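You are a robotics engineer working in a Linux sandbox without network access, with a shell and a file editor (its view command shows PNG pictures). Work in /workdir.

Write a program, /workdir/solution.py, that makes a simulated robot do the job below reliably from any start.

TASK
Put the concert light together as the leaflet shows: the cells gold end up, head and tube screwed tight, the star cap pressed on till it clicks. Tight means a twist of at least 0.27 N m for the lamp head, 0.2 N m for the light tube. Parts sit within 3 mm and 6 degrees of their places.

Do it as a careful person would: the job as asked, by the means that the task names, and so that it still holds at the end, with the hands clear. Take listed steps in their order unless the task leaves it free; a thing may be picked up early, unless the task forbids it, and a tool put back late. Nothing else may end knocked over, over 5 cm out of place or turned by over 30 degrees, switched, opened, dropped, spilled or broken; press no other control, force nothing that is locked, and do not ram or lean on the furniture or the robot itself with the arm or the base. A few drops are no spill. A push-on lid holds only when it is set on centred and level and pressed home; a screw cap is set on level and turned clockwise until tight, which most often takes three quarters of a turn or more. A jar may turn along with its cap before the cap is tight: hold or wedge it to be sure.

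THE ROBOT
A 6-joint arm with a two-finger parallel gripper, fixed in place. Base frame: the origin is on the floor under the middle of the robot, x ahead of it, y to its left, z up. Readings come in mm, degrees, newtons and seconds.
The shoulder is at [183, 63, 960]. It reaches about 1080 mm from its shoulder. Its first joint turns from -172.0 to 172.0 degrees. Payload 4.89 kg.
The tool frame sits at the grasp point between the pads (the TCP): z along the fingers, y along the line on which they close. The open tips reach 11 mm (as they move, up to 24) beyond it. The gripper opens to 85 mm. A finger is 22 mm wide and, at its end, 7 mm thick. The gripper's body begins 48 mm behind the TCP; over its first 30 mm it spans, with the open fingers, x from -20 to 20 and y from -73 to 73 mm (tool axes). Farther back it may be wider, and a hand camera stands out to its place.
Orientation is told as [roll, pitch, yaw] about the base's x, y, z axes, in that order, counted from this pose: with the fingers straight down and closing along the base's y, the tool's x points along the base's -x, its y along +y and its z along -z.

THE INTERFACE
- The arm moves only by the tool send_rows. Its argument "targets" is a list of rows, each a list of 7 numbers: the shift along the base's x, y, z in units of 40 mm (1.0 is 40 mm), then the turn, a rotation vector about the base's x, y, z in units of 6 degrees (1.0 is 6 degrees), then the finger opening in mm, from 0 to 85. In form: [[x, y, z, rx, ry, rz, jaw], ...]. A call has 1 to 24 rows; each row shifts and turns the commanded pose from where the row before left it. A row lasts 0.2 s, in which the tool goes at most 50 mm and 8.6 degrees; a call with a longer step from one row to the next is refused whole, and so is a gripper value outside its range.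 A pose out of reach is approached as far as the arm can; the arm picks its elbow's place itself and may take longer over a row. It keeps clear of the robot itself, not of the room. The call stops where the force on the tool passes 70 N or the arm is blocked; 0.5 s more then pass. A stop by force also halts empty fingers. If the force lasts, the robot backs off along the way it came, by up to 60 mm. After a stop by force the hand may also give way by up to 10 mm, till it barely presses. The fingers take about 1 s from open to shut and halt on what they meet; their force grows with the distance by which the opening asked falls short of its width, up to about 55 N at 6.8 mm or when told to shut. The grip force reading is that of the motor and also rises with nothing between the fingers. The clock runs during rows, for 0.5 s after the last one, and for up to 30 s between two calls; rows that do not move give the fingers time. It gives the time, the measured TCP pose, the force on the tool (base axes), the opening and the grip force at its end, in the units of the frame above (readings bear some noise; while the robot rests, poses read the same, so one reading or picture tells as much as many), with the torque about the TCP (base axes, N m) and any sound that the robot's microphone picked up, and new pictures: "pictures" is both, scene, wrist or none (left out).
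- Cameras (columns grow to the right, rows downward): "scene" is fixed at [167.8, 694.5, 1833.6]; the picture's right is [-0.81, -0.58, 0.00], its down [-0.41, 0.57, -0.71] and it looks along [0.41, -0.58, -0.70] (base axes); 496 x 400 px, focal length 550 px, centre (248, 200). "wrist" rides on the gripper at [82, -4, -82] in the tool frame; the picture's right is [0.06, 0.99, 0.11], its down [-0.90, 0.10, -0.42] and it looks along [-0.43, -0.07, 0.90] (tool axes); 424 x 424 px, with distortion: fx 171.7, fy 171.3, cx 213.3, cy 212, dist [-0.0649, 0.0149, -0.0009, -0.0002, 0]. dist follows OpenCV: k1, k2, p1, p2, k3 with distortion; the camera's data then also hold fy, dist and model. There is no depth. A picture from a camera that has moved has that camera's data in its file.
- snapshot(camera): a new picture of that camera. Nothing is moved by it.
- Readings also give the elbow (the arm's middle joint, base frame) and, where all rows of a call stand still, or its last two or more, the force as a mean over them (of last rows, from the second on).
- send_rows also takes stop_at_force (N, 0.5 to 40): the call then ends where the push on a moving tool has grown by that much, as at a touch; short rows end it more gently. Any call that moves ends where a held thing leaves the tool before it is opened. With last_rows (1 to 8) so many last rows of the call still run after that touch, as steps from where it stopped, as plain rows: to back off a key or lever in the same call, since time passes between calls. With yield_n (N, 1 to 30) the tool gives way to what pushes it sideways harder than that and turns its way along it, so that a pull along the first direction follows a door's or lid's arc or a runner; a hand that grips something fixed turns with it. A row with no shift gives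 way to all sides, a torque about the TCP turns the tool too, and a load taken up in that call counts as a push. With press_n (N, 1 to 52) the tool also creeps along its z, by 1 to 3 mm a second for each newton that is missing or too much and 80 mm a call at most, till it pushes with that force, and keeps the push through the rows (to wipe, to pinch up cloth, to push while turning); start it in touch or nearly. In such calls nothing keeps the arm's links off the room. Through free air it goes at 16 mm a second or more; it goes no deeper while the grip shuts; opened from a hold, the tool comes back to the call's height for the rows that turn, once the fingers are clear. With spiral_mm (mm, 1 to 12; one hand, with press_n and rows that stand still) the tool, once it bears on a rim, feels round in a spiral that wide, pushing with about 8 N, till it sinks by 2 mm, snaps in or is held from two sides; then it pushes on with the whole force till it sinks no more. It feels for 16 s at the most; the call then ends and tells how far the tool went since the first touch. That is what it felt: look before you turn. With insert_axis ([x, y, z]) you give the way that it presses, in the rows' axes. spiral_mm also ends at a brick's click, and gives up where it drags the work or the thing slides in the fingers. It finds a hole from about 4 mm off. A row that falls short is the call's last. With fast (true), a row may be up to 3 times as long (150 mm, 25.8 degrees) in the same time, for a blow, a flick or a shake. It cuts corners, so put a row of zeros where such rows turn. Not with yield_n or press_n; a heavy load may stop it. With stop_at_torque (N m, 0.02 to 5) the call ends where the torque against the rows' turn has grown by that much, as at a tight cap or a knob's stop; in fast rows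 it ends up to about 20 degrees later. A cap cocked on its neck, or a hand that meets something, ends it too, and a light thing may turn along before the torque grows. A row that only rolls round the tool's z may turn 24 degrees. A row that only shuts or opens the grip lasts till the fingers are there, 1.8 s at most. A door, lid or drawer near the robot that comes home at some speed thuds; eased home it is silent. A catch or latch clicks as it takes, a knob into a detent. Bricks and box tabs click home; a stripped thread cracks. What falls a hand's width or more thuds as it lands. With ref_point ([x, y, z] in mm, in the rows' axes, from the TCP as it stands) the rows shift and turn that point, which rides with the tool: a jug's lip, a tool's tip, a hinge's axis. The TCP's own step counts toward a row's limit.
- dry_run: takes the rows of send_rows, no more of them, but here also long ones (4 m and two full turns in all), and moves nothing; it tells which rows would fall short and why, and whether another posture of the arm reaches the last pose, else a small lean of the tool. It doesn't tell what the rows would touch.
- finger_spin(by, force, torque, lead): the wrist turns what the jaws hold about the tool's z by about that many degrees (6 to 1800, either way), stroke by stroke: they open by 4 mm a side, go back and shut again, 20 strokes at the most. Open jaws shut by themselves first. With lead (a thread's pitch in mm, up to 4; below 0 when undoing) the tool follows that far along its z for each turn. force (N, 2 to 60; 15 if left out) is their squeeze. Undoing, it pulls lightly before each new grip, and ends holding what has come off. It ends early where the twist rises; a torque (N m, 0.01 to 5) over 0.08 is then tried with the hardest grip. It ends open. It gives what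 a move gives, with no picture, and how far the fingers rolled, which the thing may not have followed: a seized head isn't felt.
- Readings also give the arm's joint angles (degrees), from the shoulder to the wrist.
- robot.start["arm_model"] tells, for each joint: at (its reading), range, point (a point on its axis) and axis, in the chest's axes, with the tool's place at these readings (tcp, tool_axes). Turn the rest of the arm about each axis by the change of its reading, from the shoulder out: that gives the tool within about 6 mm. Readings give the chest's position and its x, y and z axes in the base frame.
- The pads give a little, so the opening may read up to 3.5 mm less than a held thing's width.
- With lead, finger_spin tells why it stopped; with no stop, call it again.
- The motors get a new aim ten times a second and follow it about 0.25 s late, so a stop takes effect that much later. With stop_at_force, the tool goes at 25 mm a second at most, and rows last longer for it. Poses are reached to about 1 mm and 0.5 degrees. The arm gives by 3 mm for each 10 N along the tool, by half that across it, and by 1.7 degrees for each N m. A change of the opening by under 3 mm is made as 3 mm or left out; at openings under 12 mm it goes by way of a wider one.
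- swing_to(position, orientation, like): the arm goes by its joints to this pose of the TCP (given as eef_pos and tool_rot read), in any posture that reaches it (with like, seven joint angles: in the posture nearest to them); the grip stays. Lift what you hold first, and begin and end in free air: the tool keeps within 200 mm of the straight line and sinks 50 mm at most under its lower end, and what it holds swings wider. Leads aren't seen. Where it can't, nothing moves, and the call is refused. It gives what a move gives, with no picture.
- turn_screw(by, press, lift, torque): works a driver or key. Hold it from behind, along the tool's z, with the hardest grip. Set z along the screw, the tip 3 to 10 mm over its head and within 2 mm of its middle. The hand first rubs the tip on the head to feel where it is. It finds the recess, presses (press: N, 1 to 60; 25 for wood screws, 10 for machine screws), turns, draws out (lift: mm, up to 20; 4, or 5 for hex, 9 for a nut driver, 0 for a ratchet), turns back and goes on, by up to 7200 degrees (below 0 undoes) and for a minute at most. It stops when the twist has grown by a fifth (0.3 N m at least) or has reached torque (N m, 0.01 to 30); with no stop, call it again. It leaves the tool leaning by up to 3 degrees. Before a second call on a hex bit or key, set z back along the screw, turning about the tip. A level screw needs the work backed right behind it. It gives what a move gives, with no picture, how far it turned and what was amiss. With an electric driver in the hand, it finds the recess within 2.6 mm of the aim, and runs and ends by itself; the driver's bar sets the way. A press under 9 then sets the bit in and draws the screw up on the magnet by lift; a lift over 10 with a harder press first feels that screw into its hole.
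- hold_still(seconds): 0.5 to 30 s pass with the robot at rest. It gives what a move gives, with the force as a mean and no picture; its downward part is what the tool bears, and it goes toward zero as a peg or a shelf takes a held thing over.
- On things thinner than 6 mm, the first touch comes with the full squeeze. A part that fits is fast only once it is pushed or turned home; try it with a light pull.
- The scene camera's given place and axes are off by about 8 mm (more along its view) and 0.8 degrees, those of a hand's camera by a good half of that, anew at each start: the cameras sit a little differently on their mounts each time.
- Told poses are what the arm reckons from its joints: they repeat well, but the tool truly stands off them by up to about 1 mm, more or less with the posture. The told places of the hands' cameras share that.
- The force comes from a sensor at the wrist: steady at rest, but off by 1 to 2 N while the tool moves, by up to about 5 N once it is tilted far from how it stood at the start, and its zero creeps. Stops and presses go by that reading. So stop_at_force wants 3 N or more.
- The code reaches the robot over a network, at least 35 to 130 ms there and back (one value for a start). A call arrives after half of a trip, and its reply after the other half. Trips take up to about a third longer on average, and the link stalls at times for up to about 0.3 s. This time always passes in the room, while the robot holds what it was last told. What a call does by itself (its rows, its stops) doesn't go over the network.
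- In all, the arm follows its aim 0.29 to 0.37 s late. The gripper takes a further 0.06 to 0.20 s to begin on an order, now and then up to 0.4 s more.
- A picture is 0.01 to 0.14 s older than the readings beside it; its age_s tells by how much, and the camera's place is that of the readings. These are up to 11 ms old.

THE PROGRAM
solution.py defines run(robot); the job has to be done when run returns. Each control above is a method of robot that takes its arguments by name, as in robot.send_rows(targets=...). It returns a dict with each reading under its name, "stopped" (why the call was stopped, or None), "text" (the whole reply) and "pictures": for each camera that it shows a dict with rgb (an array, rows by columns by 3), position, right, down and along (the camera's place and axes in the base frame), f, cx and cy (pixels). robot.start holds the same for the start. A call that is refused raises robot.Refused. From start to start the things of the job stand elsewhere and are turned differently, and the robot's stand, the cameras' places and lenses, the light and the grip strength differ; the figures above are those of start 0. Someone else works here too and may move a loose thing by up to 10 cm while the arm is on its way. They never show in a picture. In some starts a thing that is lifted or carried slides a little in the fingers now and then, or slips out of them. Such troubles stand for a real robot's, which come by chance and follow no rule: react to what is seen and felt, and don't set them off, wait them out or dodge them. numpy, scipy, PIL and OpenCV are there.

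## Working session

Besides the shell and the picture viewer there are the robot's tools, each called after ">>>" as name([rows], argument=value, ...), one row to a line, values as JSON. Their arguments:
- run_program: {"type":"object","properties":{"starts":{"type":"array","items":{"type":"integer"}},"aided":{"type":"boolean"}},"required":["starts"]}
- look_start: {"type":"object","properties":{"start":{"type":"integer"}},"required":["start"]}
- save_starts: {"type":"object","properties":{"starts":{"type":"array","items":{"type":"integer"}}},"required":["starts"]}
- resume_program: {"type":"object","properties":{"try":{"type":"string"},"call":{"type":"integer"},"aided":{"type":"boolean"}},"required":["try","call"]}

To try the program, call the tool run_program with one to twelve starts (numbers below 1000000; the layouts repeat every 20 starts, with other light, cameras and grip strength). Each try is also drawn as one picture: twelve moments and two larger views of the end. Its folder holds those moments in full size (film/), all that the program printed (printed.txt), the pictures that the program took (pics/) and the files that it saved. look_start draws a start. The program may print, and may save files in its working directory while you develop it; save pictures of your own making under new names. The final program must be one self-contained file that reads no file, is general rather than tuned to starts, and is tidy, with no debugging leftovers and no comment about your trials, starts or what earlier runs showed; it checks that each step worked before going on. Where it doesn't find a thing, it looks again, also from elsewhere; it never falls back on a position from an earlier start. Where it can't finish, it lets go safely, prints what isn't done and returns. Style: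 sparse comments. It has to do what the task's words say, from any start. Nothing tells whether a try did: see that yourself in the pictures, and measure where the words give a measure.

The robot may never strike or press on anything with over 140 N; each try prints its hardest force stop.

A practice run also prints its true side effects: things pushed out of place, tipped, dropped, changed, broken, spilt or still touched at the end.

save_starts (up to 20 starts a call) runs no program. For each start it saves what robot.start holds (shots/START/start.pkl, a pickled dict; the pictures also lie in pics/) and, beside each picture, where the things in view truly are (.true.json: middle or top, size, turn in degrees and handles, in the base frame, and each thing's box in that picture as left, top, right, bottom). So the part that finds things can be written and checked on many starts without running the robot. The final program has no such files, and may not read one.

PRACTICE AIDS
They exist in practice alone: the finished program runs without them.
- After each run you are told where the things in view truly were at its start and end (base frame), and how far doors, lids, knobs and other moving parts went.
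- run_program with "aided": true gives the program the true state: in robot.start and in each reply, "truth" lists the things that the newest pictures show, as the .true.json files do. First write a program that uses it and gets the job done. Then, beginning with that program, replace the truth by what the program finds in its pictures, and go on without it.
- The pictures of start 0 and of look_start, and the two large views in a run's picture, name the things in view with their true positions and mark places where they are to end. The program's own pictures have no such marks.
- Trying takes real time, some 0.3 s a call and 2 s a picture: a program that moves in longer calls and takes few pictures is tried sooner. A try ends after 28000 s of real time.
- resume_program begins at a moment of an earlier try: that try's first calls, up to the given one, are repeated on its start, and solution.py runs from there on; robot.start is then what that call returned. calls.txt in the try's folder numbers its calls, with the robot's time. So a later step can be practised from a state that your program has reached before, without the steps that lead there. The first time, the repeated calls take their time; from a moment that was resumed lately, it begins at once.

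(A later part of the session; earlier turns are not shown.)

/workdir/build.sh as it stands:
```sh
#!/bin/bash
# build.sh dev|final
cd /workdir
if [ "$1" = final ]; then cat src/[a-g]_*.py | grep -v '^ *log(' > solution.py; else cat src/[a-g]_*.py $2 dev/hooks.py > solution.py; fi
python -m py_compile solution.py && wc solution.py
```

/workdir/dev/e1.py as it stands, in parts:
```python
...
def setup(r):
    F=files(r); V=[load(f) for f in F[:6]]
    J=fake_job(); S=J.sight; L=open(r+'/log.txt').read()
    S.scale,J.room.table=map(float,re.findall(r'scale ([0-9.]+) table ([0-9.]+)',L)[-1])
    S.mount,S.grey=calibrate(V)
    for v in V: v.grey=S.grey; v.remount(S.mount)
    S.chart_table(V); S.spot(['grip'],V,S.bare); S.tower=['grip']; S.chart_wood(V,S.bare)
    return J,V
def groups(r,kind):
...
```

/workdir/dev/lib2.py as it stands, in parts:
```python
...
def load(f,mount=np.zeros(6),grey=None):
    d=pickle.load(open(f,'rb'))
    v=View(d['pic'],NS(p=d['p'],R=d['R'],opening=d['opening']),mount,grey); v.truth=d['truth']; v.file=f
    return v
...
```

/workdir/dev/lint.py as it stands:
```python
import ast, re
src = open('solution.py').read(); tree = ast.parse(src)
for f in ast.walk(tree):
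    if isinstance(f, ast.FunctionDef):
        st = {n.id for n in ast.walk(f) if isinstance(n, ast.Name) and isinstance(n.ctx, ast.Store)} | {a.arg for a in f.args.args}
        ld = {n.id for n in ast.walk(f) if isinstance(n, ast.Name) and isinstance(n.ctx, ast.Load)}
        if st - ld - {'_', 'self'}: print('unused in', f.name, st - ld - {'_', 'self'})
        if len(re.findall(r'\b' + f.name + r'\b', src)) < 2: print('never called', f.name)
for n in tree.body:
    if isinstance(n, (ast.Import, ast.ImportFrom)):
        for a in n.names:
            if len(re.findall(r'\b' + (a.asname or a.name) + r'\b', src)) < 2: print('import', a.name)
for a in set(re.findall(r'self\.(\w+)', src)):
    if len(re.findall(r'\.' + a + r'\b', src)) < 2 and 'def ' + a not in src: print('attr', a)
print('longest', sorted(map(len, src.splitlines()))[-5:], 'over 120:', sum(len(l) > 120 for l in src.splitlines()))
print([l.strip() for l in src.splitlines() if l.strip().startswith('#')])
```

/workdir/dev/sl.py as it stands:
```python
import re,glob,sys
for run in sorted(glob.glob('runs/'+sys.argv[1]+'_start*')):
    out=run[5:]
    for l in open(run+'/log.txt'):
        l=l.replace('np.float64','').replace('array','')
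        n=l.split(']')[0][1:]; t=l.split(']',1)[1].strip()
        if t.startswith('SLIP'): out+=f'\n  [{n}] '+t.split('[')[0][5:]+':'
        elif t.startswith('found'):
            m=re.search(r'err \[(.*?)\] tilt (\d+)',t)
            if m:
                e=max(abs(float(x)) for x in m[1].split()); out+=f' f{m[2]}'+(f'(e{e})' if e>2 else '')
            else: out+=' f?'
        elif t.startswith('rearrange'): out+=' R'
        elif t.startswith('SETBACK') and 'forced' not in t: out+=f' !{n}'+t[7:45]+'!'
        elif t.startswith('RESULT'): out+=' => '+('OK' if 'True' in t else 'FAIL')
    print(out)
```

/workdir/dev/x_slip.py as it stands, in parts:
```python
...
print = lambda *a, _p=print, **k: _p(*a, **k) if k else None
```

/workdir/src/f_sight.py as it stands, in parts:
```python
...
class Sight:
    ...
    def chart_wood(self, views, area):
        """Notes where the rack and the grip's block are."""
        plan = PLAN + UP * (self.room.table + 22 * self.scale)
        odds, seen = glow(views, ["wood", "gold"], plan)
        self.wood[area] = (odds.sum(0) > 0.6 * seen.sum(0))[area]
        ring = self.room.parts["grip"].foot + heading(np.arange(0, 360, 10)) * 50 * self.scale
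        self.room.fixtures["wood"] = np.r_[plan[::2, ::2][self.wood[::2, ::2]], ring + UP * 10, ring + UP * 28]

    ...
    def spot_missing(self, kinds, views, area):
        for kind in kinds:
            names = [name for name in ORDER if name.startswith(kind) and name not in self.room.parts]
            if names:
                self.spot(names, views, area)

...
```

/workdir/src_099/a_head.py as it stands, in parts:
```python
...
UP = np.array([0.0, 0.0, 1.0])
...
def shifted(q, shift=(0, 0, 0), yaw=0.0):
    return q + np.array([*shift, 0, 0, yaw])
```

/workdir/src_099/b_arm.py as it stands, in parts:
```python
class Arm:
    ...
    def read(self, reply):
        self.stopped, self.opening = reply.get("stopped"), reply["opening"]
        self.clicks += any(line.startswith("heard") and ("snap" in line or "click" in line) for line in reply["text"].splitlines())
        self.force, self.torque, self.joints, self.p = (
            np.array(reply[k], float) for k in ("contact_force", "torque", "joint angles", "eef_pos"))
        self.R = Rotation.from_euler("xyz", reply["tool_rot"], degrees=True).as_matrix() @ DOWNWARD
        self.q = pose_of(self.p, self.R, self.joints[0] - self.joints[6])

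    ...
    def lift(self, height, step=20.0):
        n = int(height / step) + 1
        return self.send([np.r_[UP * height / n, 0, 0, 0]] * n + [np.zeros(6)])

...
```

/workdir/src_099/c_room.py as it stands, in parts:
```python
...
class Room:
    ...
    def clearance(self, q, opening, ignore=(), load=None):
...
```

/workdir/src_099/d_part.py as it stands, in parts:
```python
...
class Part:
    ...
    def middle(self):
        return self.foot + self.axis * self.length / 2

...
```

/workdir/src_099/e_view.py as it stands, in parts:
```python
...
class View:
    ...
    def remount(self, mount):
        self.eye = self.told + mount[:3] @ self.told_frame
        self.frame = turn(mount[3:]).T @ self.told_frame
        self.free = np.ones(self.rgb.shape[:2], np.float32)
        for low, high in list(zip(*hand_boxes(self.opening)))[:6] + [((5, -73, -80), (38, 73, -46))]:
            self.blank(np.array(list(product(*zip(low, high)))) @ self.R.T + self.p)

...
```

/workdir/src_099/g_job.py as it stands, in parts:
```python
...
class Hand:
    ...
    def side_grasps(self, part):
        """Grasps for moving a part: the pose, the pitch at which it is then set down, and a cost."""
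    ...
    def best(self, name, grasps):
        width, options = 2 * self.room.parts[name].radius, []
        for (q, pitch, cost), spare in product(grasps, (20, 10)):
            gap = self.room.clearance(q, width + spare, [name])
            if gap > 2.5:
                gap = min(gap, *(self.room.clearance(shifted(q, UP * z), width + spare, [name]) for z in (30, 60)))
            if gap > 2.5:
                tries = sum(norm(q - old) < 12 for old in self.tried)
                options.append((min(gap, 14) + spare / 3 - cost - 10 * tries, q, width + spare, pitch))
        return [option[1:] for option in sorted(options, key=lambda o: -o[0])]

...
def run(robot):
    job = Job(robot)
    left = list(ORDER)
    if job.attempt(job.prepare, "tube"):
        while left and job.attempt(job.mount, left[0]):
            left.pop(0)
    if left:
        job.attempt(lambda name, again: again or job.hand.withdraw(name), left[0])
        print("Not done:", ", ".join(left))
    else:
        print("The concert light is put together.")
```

```bash
cd /workdir && ./build.sh final && python dev/lint.py | head -3; cat runs/09[5-7]*/printed.txt runs/10[01]*/printed.txt | cut -c1-60 | sort | uniq -c | sort -rn; grep -l "has moved" runs/*/printed.txt; awk 'length > 120 {print FILENAME": "FNR": "length}' src/*.py | head -0; awk 'length > 120 {print FNR": "$0}' solution.py
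```

```text
 1197  7351 59351 solution.py
never called run
longest [131, 131, 131, 134, 140] over 120: 21
['# At scale 1, from the foot up: where each section ends, its radius and its colour.', "# The holes in a part's top: how many, how far off its axis, and their radius.", '# Edges of a wide open finger, its link and the palm, in tool axes.', '# Middle and spread of each colour, as logarithms: red to blue, green to both, brightness to that of the table.', '# Seen through the standing tube, the table is only a little redder than round about.', '# At scale 1: how high a part stands in its holder, and how deep.', "# At scale 1: how far above a part's foot the fingertips go, when it stands and when it lies.", '# What a part goes onto, and at scale 1 how deep: when it is let go, and in the end.', "# The twist to be felt, in N m: at least, with a margin for the sensor's noise, and if the grip holds still for it."]
     46 The concert light is put together.
      5 Setback: the tube does not sit in its place.
      4 Setback: there is no room to grasp the rod.
      3 Setback: the arm was stopped on its way (stopped in row 3: t
      2 Setback: the tube could not be lifted (stopped in row 5: the
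      1 Setback: the tube did not go into its seat.
      1 Setback: the cell 3 could not be lifted (stopped in row 5: t
      1 Setback: the arm was stopped on its way (stopped in row 8: t
      1 Setback: the arm was stopped on its way (stopped in row 6: t
      1 Setback: the arm was stopped on its way (stopped in row 2: t
      1 Setback: the arm was stopped on its way (stopped in row 18: 
      1 Setback: the arm was stopped on its way (stopped in row 16: 
      1 Setback: the arm was stopped on its way (stopped in row 13: 
      1 Setback: the arm was stopped on its way (stopped in row 10: 
      1 Not done: tube, cap
      1 Not done: rod, tube, cap
runs/091_start4/printed.txt
runs/091_start6/printed.txt
runs/091_start9/printed.txt
79:         self.clicks += any(line.startswith("heard") and ("snap" in line or "click" in line) for line in reply["text"].splitlines())
205:         return np.concatenate([*self.fixtures.values(), *(p.hull for name, p in self.parts.items() if name not in ignore)])
283:         return [(a, b, s[1] * self.scale, "clear" if clear else s[2]) for a, b, s in zip(ends, ends[1:], SECTIONS[self.kind])]
461:         odds = np.array([(1 + (((tone - middles[k]) / TONES[k][1]) ** 2).sum(2) / 8) ** -5.5 for k in TONES], np.float32)
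488:         mount = mount + snap([view], lines, lambda *_: np.ones(len(points), bool), np.diag([3, 3, 3, 0.5, 0.5, 0.5]), reach)[0]
508:                 slopes.append([((lines(view, x @ freedom + row / 20)[0] - pixels) * normals).sum(1)[seen] * 20 for row in freedom])
632:         room.table = max(arm.chest[2] - np.arange(100, 350, 8), key=lambda z: sharpness(views, PLAN[::4, ::4] + UP * z).sum())
646:         top = cv2.fillConvexPoly(np.zeros(blue.shape, np.uint8), cv2.convexHull(cv2.findNonZero(largest(blue) * np.uint8(1))), 1)
659:         self.room.fixtures["leaflet"] = centre + width * (side * along + 0.473 * slope * back + 0.651 * (1 - abs(1 - slope)) * UP)
664:         """The ways in which a part may rest: lists of parts with their middles over the origin, and where they may be."""
675:             yield [replace(part, foot=middle - axis * part.length / 2, axis=axis) for axis in heading(np.arange(0.0, 360, 12))], where
696:                     yield from [part] + [replace(part, foot=part.top, axis=-part.axis)] * int(part.lying and kind != "rod")
710:             found.append((score + 0.08 * (part.upright and part.kind != "tube"), part.moved(-UP * rise * (abs(rise) < 4))))
763:                 self.scale = (self.touch(grip.top, 16) - self.room.table) / (HOLDERS["grip"][0] + grip.length / grip.scale)
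767:         """Measures a loose part from close by. If it isn't where it was, looks round about, then over the whole table."""
810:             now, support = max((fit(replace(part, spin=part.spin + spin), views, freedom, 5, others) for spin in spins), key=lambda f: f[1])
813:             seen[name] = now.moved(-UP * rise * (abs(rise) < 6)) if support > 0.3 and (colour > 0.3 or name == "tube") else None
851:             for pitch, side, roll, share in product((45, 35, 55, -38, 15), (1, -1), (0, 10, -10, 22, -22), (0, 0.5, 0.85)):
882:         costs = norm(spots - here * (1 - UP), axis=1) / 5 - np.minimum(gaps, 130) + np.maximum(abs(norm(spots, axis=1) - 600), 110)
965:             20, room.clearance(self.standing(mouth - UP * depth, y), 2 * self.held.radius + 16, tower)) - abs(y - square) / 30)
1054:         """Leans the tower, harder as long as it turns along, and twists the part step by step. Tells the twist reached."""
```

```bash
cd /workdir && cat > dev/moved.py <<'EOF'
import glob, pickle, sys, numpy as np
for d in sorted(sum([glob.glob(f'runs/{a}*') for a in sys.argv[1:]], [])):
    last, near = {}, {}
    for f in sorted(glob.glob(d + '/*.pkl')):
        r = pickle.load(open(f, 'rb'))
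        if not isinstance(r, dict) or 'p' not in r: continue
        for n, (p, _) in last.items():
            if 'pick' in r['stack'] and np.linalg.norm((r['p'] - p)[:2]) < 45: near[n] = True
        for t in r.get('truth') or []:
            n = t['name']
            if n == 'slim cell': continue
            p = np.array(t['centre'], float)
            if n in last and np.linalg.norm(p - last[n][0]) > 8:
                if not near.get(n) or abs(p[2] - last[n][0][2]) < 2: print(d[5:], n, last[n][0], '->', p, last[n][1], r['call'], f.split('/')[-1], 'near' if near.get(n) else '')
                near[n] = p[2] > last[n][0][2] + 3 or near.get(n)
            last[n] = (p, r['call'])
EOF
python dev/moved.py 090 091 095 096 097 101 | cut -c1-170 | head -40; grep -h "has moved" runs/091*/printed.txt
```

```text
091_start0 star cap [ 976. -250.  745.] -> [ 660. -240.  745.] 3555 3571 130_mount.ready.find.pkl near
091_start19 light tube [ 699. -185.  765.] -> [690. 120. 801.] 50 62 014_prepare.ready.find.pkl 
091_start8 light tube [ 690. -388.  755.] -> [ 714. -484.  755.] 53 62 014_prepare.survey.pkl near
091_start9 light tube [ 540. -100.  754.] -> [528. -45. 754.] 51 55 015_prepare.ready.find.pkl 
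095_start11 light tube [ 600. -257.  754.] -> [ 657. -278.  754.] 54 63 014_prepare.survey.pkl near
095_start11 star cap [ 796. -149.  747.] -> [ 629. -300.  747.] 626 642 099_mount.ready.find.pkl near
095_start17 light tube [ 587. -165.  764.] -> [ 629. -201.  764.] 52 60 014_prepare.survey.pkl near
095_start3 light tube [ 781. -363.  749.] -> [600.   0. 749.] 50 62 014_prepare.ready.find.pkl near
095_start3 star cap [ 602. -538.  741.] -> [ 692. -550.  741.] 605 610 086_mount.ready.find.pkl 
095_start6 light tube [ 583. -546.  752.] -> [ 549. -529.  752.] 54 63 014_prepare.survey.pkl near
097_start100 light tube [848. -53. 753.] -> [836.  31. 753.] 35 38 009_prepare.ready.find.pkl 
097_start100 star cap [ 976. -250.  745.] -> [ 660. -240.  745.] 693 709 097_mount.ready.find.pkl near
097_start107 light tube [ 539. -328.  763.] -> [ 529. -325.  763.] 52 59 014_prepare.survey.pkl near
097_start118 star cap [ 721. -298.  741.] -> [ 607. -351.  741.] 641 652 085_mount.confirm.inspect.pkl near
097_start119 light tube [ 699. -185.  765.] -> [691. 119. 801.] 51 63 014_prepare.ready.find.pkl 
101_start213 star cap [ 646. -410.  757.] -> [ 685. -197.  757.] 828 837 085_mount.confirm.inspect.pkl near
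101_start218 star cap [ 721. -298.  741.] -> [ 571. -360.  741.] 693 706 086_mount.ready.find.pkl near
101_start219 light tube [ 699. -185.  765.] -> [692. 119. 801.] 54 66 014_prepare.ready.find.pkl 
101_start234 lamp head [ 634. -183.  759.] -> [ 549. -151.  759.] 219 222 050_mount.ready.find.pkl 
101_start238 star cap [ 721. -298.  741.] -> [ 570. -361.  741.] 636 649 085_mount.ready.find.pkl near
Setback: the rod has moved.
Setback: the rod has moved.
Setback: the rod has moved.
Setback: the rod has moved.
Setback: the rod has moved.
Setback: the rod has moved.
Setback: the rod has moved.
Setback: the rod has moved.
Setback: the rod has moved.
Setback: the rod has moved.
```

```bash
cd /workdir && cat dev/x_slip.py && python dev/sl.py 099 | cut -c1-200 | grep -v " ok" | head -30
```

```text
def true_of(job, kind):
    T = job.arm.robot._r.snapshot(camera='scene').get('truth') or []
    _Spy.n += 1
    return [(t['centre'], t['tilt']) for t in T if t['name'] == _NAMES[kind]]


def forced_slip(job, name, rng):
    arm, room, hand = job.arm, job.room, job.hand
    hand.pick(name, *hand.ready(name))
    tower = room.parts['grip'].top
    foot = hand.held.carried(arm.R, arm.p).foot
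    way = (tower - foot) * (1 - UP)
    share = rng.uniform(0, max(0.1, 1 - 65 / norm(way)))
    spot = foot + way * share
    spot[2] = max(foot[2] + 10, room.table + 45 + 70 * share)
    q = hand.standing(spot, arm.q[5])
    q = shifted(q, UP * room.lowest([q], arm.opening, 12, hand.held.hull))
    room.travel(shifted(q, -unit(way) * min(40, share * norm(way))), load=hand.held.hull)
    step = list(unit(way) * min(20, share * norm(way) / 2) / 40) + [0, 0, 0]
    wide = 2 * hand.held.radius + 12
    arm.read(arm.robot.send_rows(targets=[step + [wide], step + [wide], [0, 0, 0, 0, 0, 0, wide]]))
    arm.jaw = wide

    log('SLIP', name, spot, 'from', foot)


def run(robot):
    job = Job(robot)
    rng = np.random.default_rng(int(abs(robot.start['eef_pos'][0] * 10 + robot.start['pictures']['wrist']['f'] * 100)))
    job.attempt(job.prepare, "tube")
    for name in NAMES_TO_DROP:
        try:
            forced_slip(job, name, rng)
        except Setback as e:
            log('SETBACK before slip', e)
        def recover(name, again):
            if not again:
                raise Setback('forced')
            job.hand.ready(name)
        ok = job.attempt(recover, name)
        log('RESULT', name, ok, true_of(job, name.split()[0]))
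NAMES_TO_DROP = ['cap', 'cell 1', 'head', 'rod', 'tube']
print = lambda *a, _p=print, **k: _p(*a, **k) if k else None
099_start109 f90 R f0 f0
  [112] cap : f0 => OK f0
  [170] cell 1 : f90 !190 there is no room to grasp the cell 1! f90 !201 there is no room to grasp the cell 1! f90 !212 there is no room to grasp the cell 1! f90 !223 there is no room to grasp the cel
  [250] head : f93 R f93 R f0 => OK f0
  [345] rod : f0 => OK f0
  [385] tube : f90 R !421 the arm was stopped on its way (stopp! f90 R f0 => OK
099_start114 f90 R f0 f0
  [111] cap : f94 !131 there is no room to grasp the cap! f94 !142 there is no room to grasp the cap! f94 !153 there is no room to grasp the cap! f94 !164 there is no room to grasp the cap! => FAIL f0
  [186] cell 1 : f0 => OK f0
  [231] head : f0 => OK f0
  [274] rod : f0 => OK f0
  [307] tube : f0 => OK
099_start119 f90 R f0 f0
  [104] cap : f0 => OK f0
  [159] cell 1 : f90 R f0 => OK f0
  [242] head : f93 R f0 => OK f0
  [311] rod : f0 => OK f0
  [344] tube : f90 R f0 => OK
099_start12 f90 R f0 f0
  [109] cap : f0 => OK f0
  [158] cell 1 : f0 => OK f0
  [202] head : f0 => OK f0
  [238] rod : f0 => OK f0
  [278] tube : f90(e11.8) R f180 => OK
099_start13 f90 R f0 f0
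  [116] cap : f94 R f0 => OK f0
  [200] cell 1 : f78 !220 there is no room to grasp the cell 1! f78(e2.3) !231 there is no room to grasp the cell 1! f78 !242 there is no room to grasp the cell 1! f78 !253 there is no room to grasp t
  [278] head : f0 => OK f0
  [311] rod : f90 R f0 => OK f0
  [398] tube : f90 R f0 => OK
```

```bash
cd /workdir && cat dev/e1.py | head -70; python - <<'EOF'
import glob,pickle,numpy as np,cv2
tiles=[]
for run,lo,hi in (('099_start109',180,190),('099_start13',208,220),('099_start114',120,131)):
    fs=[f for f in sorted(glob.glob(f'runs/{run}/*.pkl'))]
    rs=[r for r in (pickle.load(open(f,'rb')) for f in fs) if lo<=r['call']<=hi][-3:]
    print(run,[(t['name'],t['centre'],t['tilt']) for t in rs[-1]['truth']])
    tiles.append(np.hstack([np.ascontiguousarray(r['pic']['rgb'][:330,:,::-1]) for r in rs]))
cv2.imwrite('pics/m1.png',np.vstack(tiles))
EOF
```

```text
# evaluate spot() on all surveys / circles of a run against truth
exec(open('/workdir/dev/lib2.py').read())
import re
from multiprocessing import Pool
def setup(r):
    F=files(r); V=[load(f) for f in F[:6]]
    J=fake_job(); S=J.sight; L=open(r+'/log.txt').read()
    S.scale,J.room.table=map(float,re.findall(r'scale ([0-9.]+) table ([0-9.]+)',L)[-1])
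    S.mount,S.grey=calibrate(V)
    for v in V: v.grey=S.grey; v.remount(S.mount)
    S.chart_table(V); S.spot(['grip'],V,S.bare); S.tower=['grip']; S.chart_wood(V,S.bare)
    return J,V
def groups(r,kind):
    F=files(r); out=[]; cur=[]
    for f in F:
        st=pickle.load(open(f,'rb'))['stack']
        k='survey' if st[-1]=='survey' else 'find' if st[-2:]==['find','circle'] else None
        if k==kind:
            cur.append(f)
            if len(cur)==(6 if kind=='survey' else 3): out.append(cur); cur=[]
        else: cur=[]
    return out
099_start109 [('slim cell', [523.0, 274.0, 763.0], 0), ('slim cell', [532.0, 237.0, 764.0], 90), ('slim cell', [538.0, 199.0, 763.0], 0), ('glitter rod', [546.0, 159.0, 787.0], 0), ('lamp head', [590.0, -209.0, 759.0], 0), ('light tube', [541.0, -121.0, 790.0], 0), ('star cap', [637.0, -346.0, 746.0], 0), ('cell holder', [534.0, 218.0, 748.0], 0), ('leaflet', [767.0, 140.0, 870.0], 0), ('light grip', [618.0, -15.0, 785.0], 0)]
099_start13 [('slim cell', [510.0, 143.0, 774.0], 7), ('slim cell', [516.0, 119.0, 776.0], 78), ('slim cell', [528.0, 69.0, 774.0], 0), ('glitter rod', [537.0, 31.0, 797.0], 0), ('lamp head', [526.0, -163.0, 770.0], 0), ('light tube', [570.0, -300.0, 799.0], 0), ('star cap', [541.0, -450.0, 757.0], 0), ('cell holder', [524.0, 87.0, 759.0], 0), ('light grip', [603.0, -121.0, 795.0], 0), ('leaflet', [792.0, 48.0, 892.0], 0)]
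099_start114 [('slim cell', [594.0, 123.0, 763.0], 0), ('slim cell', [584.0, 84.0, 763.0], 0), ('slim cell', [575.0, 44.0, 763.0], 0), ('glitter rod', [565.0, 3.0, 789.0], 0), ('lamp head', [634.0, -183.0, 759.0], 0), ('light tube', [541.0, -301.0, 792.0], 0), ('star cap', [689.0, -22.0, 754.0], 94), ('light grip', [630.0, -48.0, 787.0], 0), ('leaflet', [788.0, 77.0, 869.0], 0), ('cell holder', [580.0, 64.0, 748.0], 0)]
```

View /workdir/pics/m1.png

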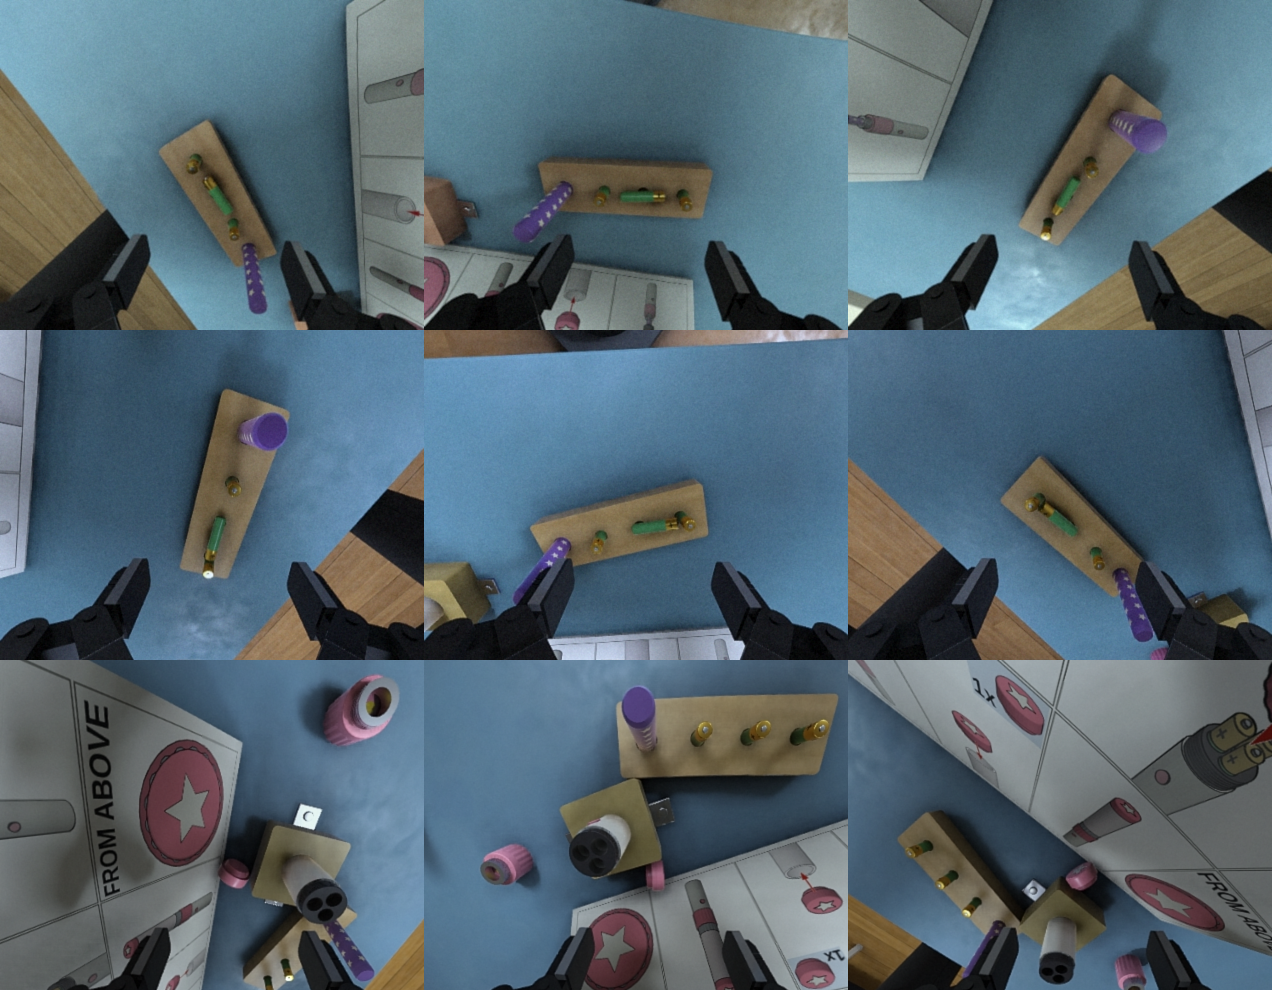

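```bash
cd /workdir && cat dev/lib2.py | head -50 && cat > dev/e7.py <<'EOF'
exec(open('dev/e1.py').read())
for run, hi, name in (('099_start109',190,'cell 1'),('099_start13',220,'cell 1'),('099_start114',131,'cap')):
    r = 'runs/' + run
    J, V = setup(r); S, H, room = J.sight, J.hand, J.room
    g = [g for g in groups(r, 'find') if pickle.load(open(g[-1], 'rb'))['call'] <= hi][-1]
    W = [load(f) for f in g]
    for v in W: v.grey = S.grey; v.remount(S.mount)
    S.chart_wood(W, S.near(W[0].p, 130))
    S.spot_missing(("head", "cap", "rod", "cell"), W, S.near(W[0].p, 200))
    print(run, {k: (p.middle.round(1), p.axis.round(2)) for k, p in room.parts.items()})
    name = [k for k, p in room.parts.items() if p.lying][0]
    part = room.parts[name]
    for drop in (0, 2, 3):
        room.fixtures['wood'] = room.fixtures['wood'] - UP * drop
        o = H.best(name, H.side_grasps(part))
        print('  drop', drop, len(o), [(q.round(1), round(j), p) for q, j, p in o[:2]])
        room.fixtures['wood'] = room.fixtures['wood'] + UP * drop
EOF
OMP_NUM_THREADS=1 python dev/e7.py 2>&1 | grep -v "spot" | cut -c1-500
```

```text
import pickle,glob,sys,time,os,json
from types import SimpleNamespace as NS
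from PIL import Image
for f in ('a_head','b_arm','c_room','d_part','e_view','f_sight','g_job'):
    exec(compile(open(f'/workdir/src/{f}.py').read(),f,'exec'))
np.set_printoptions(precision=2,suppress=True,linewidth=200)
VERB=[False]
def log(*a):
    if VERB[0]: print(*[str(x).replace('np.float64','').replace('array','') for x in a])
def err(*a): return ''
def load(f,mount=np.zeros(6),grey=None):
    d=pickle.load(open(f,'rb'))
    v=View(d['pic'],NS(p=d['p'],R=d['R'],opening=d['opening']),mount,grey); v.truth=d['truth']; v.file=f
    return v
def files(run,pat=''): return sorted(glob.glob(f'{run}/*{pat}*.pkl'))
def save(rows,name='m1'):
    w=max(r.shape[1] for r in rows)
    Image.fromarray(np.vstack([np.pad(r,((0,0),(0,w-r.shape[1]),(0,0))) for r in rows]).astype(np.uint8)).save(f'/workdir/pics/{name}.png')
NAMES = {'cell': 'slim cell', 'rod': 'glitter rod', 'head': 'lamp head', 'tube': 'light tube', 'cap': 'star cap', 'grip': 'light grip'}
def truth(V,name):
    best=[]
    for v in V[::-1]:
        T=[t for t in v.truth or [] if t['name']==NAMES.get(name,name)]
        if len(T)>len(best): best=T
    return best
def crop(v,c,half,size=200,marks=None,gamma=.7):
    p=v.project(np.array(c,float)); h=half*v.K[0,0]/((c-v.eye)@v.frame[2]); k=size/2/h
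    A=np.array([[k,0,size/2-.5-k*p[0]],[0,k,size/2-.5-k*p[1]]])
    im=cv2.warpAffine((255*(v.rgb/255)**gamma).astype(np.uint8),A,(size,size),flags=cv2.INTER_CUBIC)
    if marks is not None:
        for x,y in (v.project(marks)*k+A[:,2]).round().astype(int):
            if 0<=x<size-1 and 0<=y<size-1: im[y:y+1+(size>250),x:x+1+(size>250)]=[255,255,0]
    return im
def shown_pts(p,v,others=()):
    P=p.outline(v.eye)[0]; h=p.covers(P,v.eye,-.15).any(0)|((P-p.foot)@p.axis<p.sunk-.01)
    for o in others: h|=o.covers(P,v.eye,.8).any(0)
    return P[~h&(sample(v.free,v.project(P))>.99)]
_MODEL=eval([l for l in open('/workdir/dev/hooks.py') if l.startswith('_MODEL')][0].split('=',1)[1])
def fake_job():
    start={'arm_model':_MODEL,'chest position':[0,0,960.1],'opening':85,'text':'','contact_force':[0,0,0],'torque':[0,0,0],'joint angles':[-62.8,-0.6,0,100.7,100.1,90,-62.8],'eef_pos':[399,-367,1074],'tool_rot':[0,0,0]}
    return Job(NS(start=start))
099_start109 {'grip': (array([618.3, -14.7, 785.2]), array([0., 0., 1.])), 'rod': (array([545.8, 159.3, 787.7]), array([0., 0., 1.])), 'cell 1': (array([531.8, 236.5, 764. ]), array([-0.27,  0.96,  0.  ])), 'cell 2': (array([522.3, 274.4, 762.5]), array([0., 0., 1.])), 'cell 3': (array([537.6, 198.4, 762.5]), array([0., 0., 1.]))}
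  drop 0 0 []
  drop 2 36 [(array([525.2, 260.3, 784.4, -43.4, -12. , 105.5]), 30, np.int64(-45)), (array([526. , 257.3, 785.5, -33.7,  -9.4, 105.5]), 30, np.int64(-55))]
  drop 3 36 [(array([525.2, 260.3, 784.4, -43.4, -12. , 105.5]), 30, np.int64(-45)), (array([526. , 257.3, 785.5, -33.7,  -9.4, 105.5]), 30, np.int64(-55))]
099_start13 {'grip': (array([ 603.2, -120.7,  795.3]), array([0., 0., 1.])), 'rod': (array([533.7,  29.1, 797.6]), array([0., 0., 1.])), 'cell 1': (array([517.3, 117.3, 774.9]), array([-0.27,  0.96,  0.  ])), 'cell 2': (array([528. ,  68.7, 773.5]), array([0., 0., 1.])), 'cell 3': (array([511.1, 141. , 773.5]), array([0., 0., 1.]))}
  drop 0 0 []
  drop 2 36 [(array([510.8, 140.8, 795.5, -43.3, -12.1, 105.6]), 29, np.int64(-45)), (array([511.6, 137.8, 796.7, -33.7,  -9.4, 105.6]), 29, np.int64(-55))]
  drop 3 36 [(array([510.8, 140.8, 795.5, -43.3, -12.1, 105.6]), 29, np.int64(-45)), (array([511.6, 137.8, 796.7, -33.7,  -9.4, 105.6]), 29, np.int64(-55))]
099_start114 {'grip': (array([630.4, -48.5, 787.3]), array([0., 0., 1.])), 'head': (array([ 634.6, -183.5,  759.9]), array([0., 0., 1.])), 'cap': (array([689.5, -21.6, 754.5]), array([0.19, 0.98, 0.  ])), 'rod': (array([565.3,   2.1, 789.9]), array([0., 0., 1.])), 'cell 1': (array([594.1, 122.4, 763.4]), array([0., 0., 1.])), 'cell 2': (array([584.6,  83.1, 763.4]), array([0., 0., 1.])), 'cell 3': (array([575.6,  43.6, 763.4]), array([0., 0., 1.]))}
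  drop 0 0 []
  drop 2 0 []
  drop 3 0 []
```

```bash
cd /workdir && python - <<'EOF'
def sub(p, a, b):
    s = open(p).read(); assert s.count(a) == 1, (p, a); open(p, 'w').write(s.replace(a, b))
sub('src/f_sight.py', 'np.r_[plan[::2, ::2][self.wood[::2, ::2]], ring', 'np.r_[plan[::2, ::2][self.wood[::2, ::2]] - UP * 3, ring')
sub('src/g_job.py', '''                gap = min(gap, *(self.room.clearance(shifted(q, UP * z), width + spare, [name]) for z in (30, 60)))
            if gap > 2.5:
''', '''                gap = min(gap, *(self.room.clearance(shifted(q, UP * z), width + spare, [name]) for z in (30, 60)))
            if gap > 2.5 and self.room.clearance(q, width, [name]) > 2.5:
''')
sub('src/g_job.py', '''    else:
        print("The concert light is put together.")''', '''    else:
        job.arm.lift(80)
        print("The concert light is put together.")''')
s = open('dev/x_slip.py').read()
s = s.replace("share = rng.uniform(0, max(0.1, 1 - 65 / norm(way)))", "share = rng.uniform(3, 45) / norm(way)")
s = s.replace("spot[2] = max(foot[2] + 10, room.table + 45 + 70 * share)", "spot[2] = foot[2] + rng.uniform(0, 30)")
s = s.replace("NAMES_TO_DROP = ['cap', 'cell 1', 'head', 'rod', 'tube']", "NAMES_TO_DROP = ['cell 1', 'cell 2', 'cell 3', 'rod']")
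open('dev/x_slip2.py', 'w').write(s)
EOF
sed -i 's/for drop in (0, 2, 3)/for drop in (0,)/' dev/e7.py; OMP_NUM_THREADS=1 python dev/e7.py 2>&1 | grep "drop" | cut -c1-300; ./build.sh dev dev/x_slip2.py
```

```text
  drop 0 12 [(array([533.4, 230.6, 785.5,  14.5,   4. , -74.5]), 30, np.int64(15)), (array([530.2, 242.3, 785.5, -14.5,  -4. , 105.5]), 30, np.int64(15))]
  drop 0 8 [(array([515.7, 123.1, 796.6, -14.4,  -4. , 105.6]), 29, np.int64(15)), (array([519. , 111.5, 796.6,  14.4,   4. , -74.4]), 29, np.int64(15))]
  drop 0 0 []
 1315  8173 66519 solution.py
```

>>> run_program(starts=[109,13,2,5,7,10,16,19], aided=true)

```text
start 109: the program ran to its end; ended at 429 s after 269 calls; force stops 0; side effects: wr cell2 was dropped, not set down; picture: runs/103_start109/film.png
truly, at the start (base frame, mm): slim cell middle [523.0, 274.0, 763.0], turned -119.0 degrees; slim cell middle [530.0, 237.0, 763.0], turned 85.0 degrees; slim cell middle [538.0, 199.0, 763.0], turned -157.0 degrees; glitter rod middle [546.0, 159.0, 787.0], turned -107.0 degrees; lamp head middle [590.0, -209.0, 759.0], turned 108.0 degrees; light tube middle [540.0, -100.0, 754.0], turned 180.0 degrees; star cap middle [666.0, -322.0, 746.0], turned 165.0 degrees; leaflet middle [767.0, 140.0, 870.0], turned -85.0 degrees; cell holder middle [534.0, 218.0, 748.0], turned -79.0 degrees; light grip middle [618.0, -15.0, 785.0], turned -86.0 degrees
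truly, at the end (base frame, mm): slim cell middle [519.0, 288.0, 763.0], turned -127.0 degrees; slim cell middle [524.0, 248.0, 763.0], turned 77.0 degrees; slim cell middle [531.0, 195.0, 780.0], turned -163.0 degrees; glitter rod middle [527.0, 169.0, 787.0], turned -94.0 degrees; lamp head middle [590.0, -209.0, 759.0], turned 108.0 degrees; light tube middle [540.0, -120.0, 790.0], turned 80.0 degrees; cell holder middle [524.0, 229.0, 748.0], turned -86.0 degrees; light grip middle [618.0, -15.0, 785.0], turned -86.0 degrees; leaflet middle [767.0, 140.0, 870.0], turned -85.0 degrees

start 13: the program ran to its end; ended at 501 s after 300 calls; force stops 0; side effects: none; picture: runs/103_start13/film.png
truly, at the start (base frame, mm): slim cell middle [511.0, 142.0, 774.0], turned 126.0 degrees; slim cell middle [519.0, 105.0, 774.0], turned 94.0 degrees; slim cell middle [528.0, 69.0, 774.0], turned 14.0 degrees; glitter rod middle [537.0, 31.0, 797.0], turned 8.0 degrees; lamp head middle [526.0, -163.0, 770.0], turned -89.0 degrees; light tube middle [608.0, -281.0, 764.0], turned -111.0 degrees; star cap middle [646.0, -410.0, 757.0], turned 145.0 degrees; light grip middle [603.0, -121.0, 795.0], turned -88.0 degrees
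truly, at the end (base frame, mm): slim cell middle [512.0, 141.0, 774.0], turned 118.0 degrees; slim cell middle [509.0, 300.0, 770.0], turned 155.0 degrees; slim cell middle [568.0, 420.0, 770.0], turned 72.0 degrees; glitter rod middle [537.0, 31.0, 797.0], turned 8.0 degrees; lamp head middle [526.0, -163.0, 770.0], turned -89.0 degrees; star cap middle [646.0, -410.0, 757.0], turned 145.0 degrees; cell holder middle [524.0, 87.0, 759.0], turned -77.0 degrees; light grip middle [603.0, -121.0, 795.0], turned -88.0 degrees; leaflet middle [792.0, 48.0, 892.0], turned -87.0 degrees

start 2: the program ran to its end; ended at 373 s after 236 calls; force stops 0; side effects: wr cell2 was dropped, not set down; picture: runs/103_start2/film.png
truly, at the start (base frame, mm): slim cell middle [579.0, 42.0, 762.0], turned 1.0 degrees; slim cell middle [578.0, 4.0, 762.0], turned 156.0 degrees; slim cell middle [577.0, -35.0, 762.0], turned 39.0 degrees; glitter rod middle [577.0, -75.0, 786.0], turned -129.0 degrees; lamp head middle [649.0, -525.0, 758.0], turned -30.0 degrees; light tube middle [496.0, -355.0, 752.0], turned -91.0 degrees; star cap middle [350.0, -586.0, 745.0], turned 6.0 degrees; light grip middle [559.0, -268.0, 784.0], turned -96.0 degrees
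truly, at the end (base frame, mm): slim cell middle [578.0, 41.0, 762.0], turned -18.0 degrees; slim cell middle [577.0, -7.0, 779.0], turned -179.0 degrees; slim cell middle [577.0, -35.0, 762.0], turned 14.0 degrees; glitter rod middle [577.0, -75.0, 786.0], turned -121.0 degrees; lamp head middle [649.0, -525.0, 758.0], turned -30.0 degrees; cell holder middle [578.0, -15.0, 747.0], turned -91.0 degrees; leaflet middle [772.0, -204.0, 863.0], turned -97.0 degrees

start 5: the program ran to its end; ended at 517 s after 305 calls; force stops 0; side effects: none; picture: runs/103_start5/film.png
truly, at the start (base frame, mm): slim cell middle [592.0, 61.0, 761.0], turned 116.0 degrees; slim cell middle [611.0, 25.0, 761.0], turned -117.0 degrees; slim cell middle [630.0, -11.0, 761.0], turned -1.0 degrees; glitter rod middle [651.0, -49.0, 787.0], turned 10.0 degrees; lamp head middle [842.0, -44.0, 757.0], turned 9.0 degrees; light tube middle [695.0, -272.0, 751.0], turned 116.0 degrees; star cap middle [878.0, -305.0, 744.0], turned 40.0 degrees; cell holder middle [621.0, 7.0, 746.0], turned -62.0 degrees
truly, at the end (base frame, mm): slim cell middle [600.0, 240.0, 757.0], turned -39.0 degrees; slim cell middle [691.0, 149.0, 757.0], turned 137.0 degrees; slim cell middle [630.0, -10.0, 761.0], turned 3.0 degrees; glitter rod middle [648.0, -57.0, 787.0], turned -138.0 degrees; lamp head middle [842.0, -44.0, 757.0], turned 9.0 degrees; light tube middle [630.0, -270.0, 789.0], turned 42.0 degrees; star cap middle [878.0, -305.0, 744.0], turned 40.0 degrees; light grip middle [733.0, -138.0, 784.0], turned -85.0 degrees; cell holder middle [621.0, 7.0, 746.0], turned -62.0 degrees; leaflet middle [1054.0, -70.0, 857.0], turned -83.0 degrees

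start 7: the program ran to its end; ended at 1133 s after 755 calls; force stops 0; side effects: wr rod on the floor; picture: runs/103_start7/film.png
truly, at the start (base frame, mm): slim cell middle [384.0, -135.0, 772.0], turned -57.0 degrees; slim cell middle [386.0, -175.0, 772.0], turned -143.0 degrees; slim cell middle [388.0, -214.0, 772.0], turned -84.0 degrees; glitter rod middle [390.0, -256.0, 797.0], turned 81.0 degrees; lamp head middle [409.0, -594.0, 768.0], turned 16.0 degrees; light tube middle [539.0, -328.0, 763.0], turned 179.0 degrees; star cap middle [288.0, -584.0, 755.0], turned -83.0 degrees; light grip middle [450.0, -352.0, 795.0], turned -104.0 degrees; cell holder middle [387.0, -195.0, 757.0], turned -87.0 degrees
truly, at the end (base frame, mm): slim cell middle [384.0, -136.0, 772.0], turned -49.0 degrees; slim cell middle [386.0, -175.0, 772.0], turned -153.0 degrees; slim cell middle [399.0, -196.0, 773.0], turned -13.0 degrees; glitter rod middle [134.0, -318.0, 14.0], turned 34.0 degrees; lamp head middle [409.0, -594.0, 768.0], turned 16.0 degrees; light tube middle [540.0, -121.0, 800.0], turned 50.0 degrees; star cap middle [288.0, -584.0, 755.0], turned -83.0 degrees; cell holder middle [387.0, -195.0, 757.0], turned -87.0 degrees; light grip middle [450.0, -351.0, 795.0], turned -104.0 degrees; leaflet middle [667.0, -486.0, 888.0], turned -108.0 degrees

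start 10: the program ran to its end; ended at 452 s after 267 calls; force stops 0; side effects: none; picture: runs/103_start10/film.png
truly, at the start (base frame, mm): slim cell middle [431.0, 162.0, 763.0], turned -169.0 degrees; slim cell middle [421.0, 125.0, 763.0], turned 164.0 degrees; slim cell middle [411.0, 89.0, 763.0], turned 150.0 degrees; glitter rod middle [401.0, 51.0, 787.0], turned 142.0 degrees; lamp head middle [532.0, 46.0, 759.0], turned -101.0 degrees; light tube middle [523.0, -292.0, 753.0], turned -180.0 degrees; star cap middle [443.0, -101.0, 746.0], turned 43.0 degrees; cell holder middle [416.0, 107.0, 748.0], turned -105.0 degrees
truly, at the end (base frame, mm): slim cell middle [420.0, 330.0, 759.0], turned 71.0 degrees; slim cell middle [421.0, 126.0, 763.0], turned -151.0 degrees; slim cell middle [411.0, 89.0, 763.0], turned 150.0 degrees; glitter rod middle [400.0, 51.0, 787.0], turned 148.0 degrees; lamp head middle [532.0, 46.0, 759.0], turned -101.0 degrees; light tube middle [512.0, -302.0, 789.0], turned 42.0 degrees; star cap middle [443.0, -101.0, 746.0], turned 43.0 degrees; cell holder middle [416.0, 107.0, 748.0], turned -105.0 degrees; light grip middle [549.0, -57.0, 784.0], turned -86.0 degrees; leaflet middle [725.0, 3.0, 879.0], turned -93.0 degrees

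start 16: the program ran to its end; ended at 399 s after 244 calls; force stops 0; side effects: wr cell2 was dropped, not set down; picture: runs/103_start16/film.png
truly, at the start (base frame, mm): slim cell middle [631.0, 252.0, 759.0], turned 67.0 degrees; slim cell middle [654.0, 218.0, 759.0], turned 6.0 degrees; slim cell middle [677.0, 184.0, 759.0], turned -120.0 degrees; glitter rod middle [702.0, 148.0, 785.0], turned -172.0 degrees; lamp head middle [546.0, -105.0, 755.0], turned -75.0 degrees; light tube middle [671.0, -327.0, 749.0], turned 160.0 degrees; star cap middle [659.0, -168.0, 741.0], turned 37.0 degrees
truly, at the end (base frame, mm): slim cell middle [631.0, 252.0, 759.0], turned 73.0 degrees; slim cell middle [655.0, 218.0, 759.0], turned 6.0 degrees; slim cell middle [677.0, 184.0, 759.0], turned -110.0 degrees; glitter rod middle [702.0, 148.0, 785.0], turned -164.0 degrees; lamp head middle [546.0, -105.0, 755.0], turned -75.0 degrees; star cap middle [659.0, -168.0, 741.0], turned 37.0 degrees; cell holder middle [666.0, 201.0, 743.0], turned -56.0 degrees; light grip middle [669.0, -46.0, 783.0], turned -86.0 degrees; leaflet middle [904.0, -67.0, 864.0], turned -95.0 degrees

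start 19: the program ran to its end; ended at 382 s after 232 calls; force stops 0; side effects: wr cell2 was dropped, not set down; picture: runs/103_start19/film.png
truly, at the start (base frame, mm): slim cell middle [539.0, 61.0, 774.0], turned -44.0 degrees; slim cell middle [540.0, 23.0, 774.0], turned -106.0 degrees; slim cell middle [541.0, -16.0, 774.0], turned 79.0 degrees; glitter rod middle [541.0, -57.0, 799.0], turned 57.0 degrees; lamp head middle [655.0, -300.0, 770.0], turned 172.0 degrees; light tube middle [699.0, -185.0, 765.0], turned -7.0 degrees; star cap middle [496.0, -334.0, 758.0], turned 37.0 degrees
truly, at the end (base frame, mm): slim cell middle [538.0, 61.0, 774.0], turned -21.0 degrees; slim cell middle [539.0, 23.0, 774.0], turned -90.0 degrees; slim cell middle [540.0, -16.0, 774.0], turned 81.0 degrees; glitter rod middle [541.0, -57.0, 799.0], turned 46.0 degrees; lamp head middle [655.0, -300.0, 770.0], turned 172.0 degrees; light tube middle [690.0, 120.0, 801.0], turned 111.0 degrees; star cap middle [496.0, -334.0, 758.0], turned 37.0 degrees; cell holder middle [540.0, 3.0, 760.0], turned -89.0 degrees; light grip middle [620.0, -174.0, 796.0], turned -92.0 degrees; leaflet middle [888.0, -30.0, 886.0], turned -105.0 degrees
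```

```bash
cd /workdir && python dev/sl.py 103 | cut -c1-260
```

```text
103_start10 f90 R f0 f0
  [107] cell 1 : f90 R f0 => OK f0
  [180] cell 2 : f0 => OK f0 !215 before slip the cell 3 has moved! f0 => OK f0
  [246] rod : f0 => OK
103_start109 f90 R f0 f0
  [107] cell 1 : f0 => OK f0
  [139] cell 2 : f0 => OK f0
  [182] cell 3 : f0 R !199 the cell 3 has moved! f0 R !215 the cell 3 has moved! f0 => OK f9(e5.1)
  [257] rod : f0 => OK
103_start13 f90 R f0 f0
  [108] cell 1 : f0 => OK f0
  [144] cell 2 : f78 R f90 R f0 => OK f0
  [245] cell 3 : f90 R !281 found no free way for the arm! !283 found no free way for the arm! !285 found no free way for the arm! !287 found no free way for the arm! => FAIL !288 before slip found no free way for the! f0 => OK
103_start16 f90 R f0 f0
  [105] cell 1 : f0 => OK f0
  [147] cell 2 : f0 => OK f0
  [188] cell 3 : f0 => OK f0
  [223] rod : f0 => OK
103_start19 f90 R f0 f0
  [101] cell 1 : f0 => OK f0
  [133] cell 2 : f0 => OK f0
  [171] cell 3 : f0 => OK f0
  [211] rod : f0 => OK
103_start2 f90 R f0 f0
  [109] cell 1 : f0 => OK f0
  [141] cell 2 : f0 => OK f0
  [182] cell 3 : f0 => OK f0
  [215] rod : f0 => OK
103_start5 f90 R f0 f0
  [107] cell 1 : f0 => OK f0
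  [140] cell 2 : f90 R f0 => OK f0
  [213] cell 3 : f90 R f0 => OK f0
  [284] rod : f13(e9.1) => OK
103_start7 f90 R f0 f0
  [104] cell 1 : f0 => OK f0
  [147] cell 2 : f0 => OK f0
  [180] cell 3 : f0 => OK f0
  [224] rod : !343 the rod was not found! !480 the rod was not found! !617 the rod was not found! !754 the rod was not found! => FAIL
```

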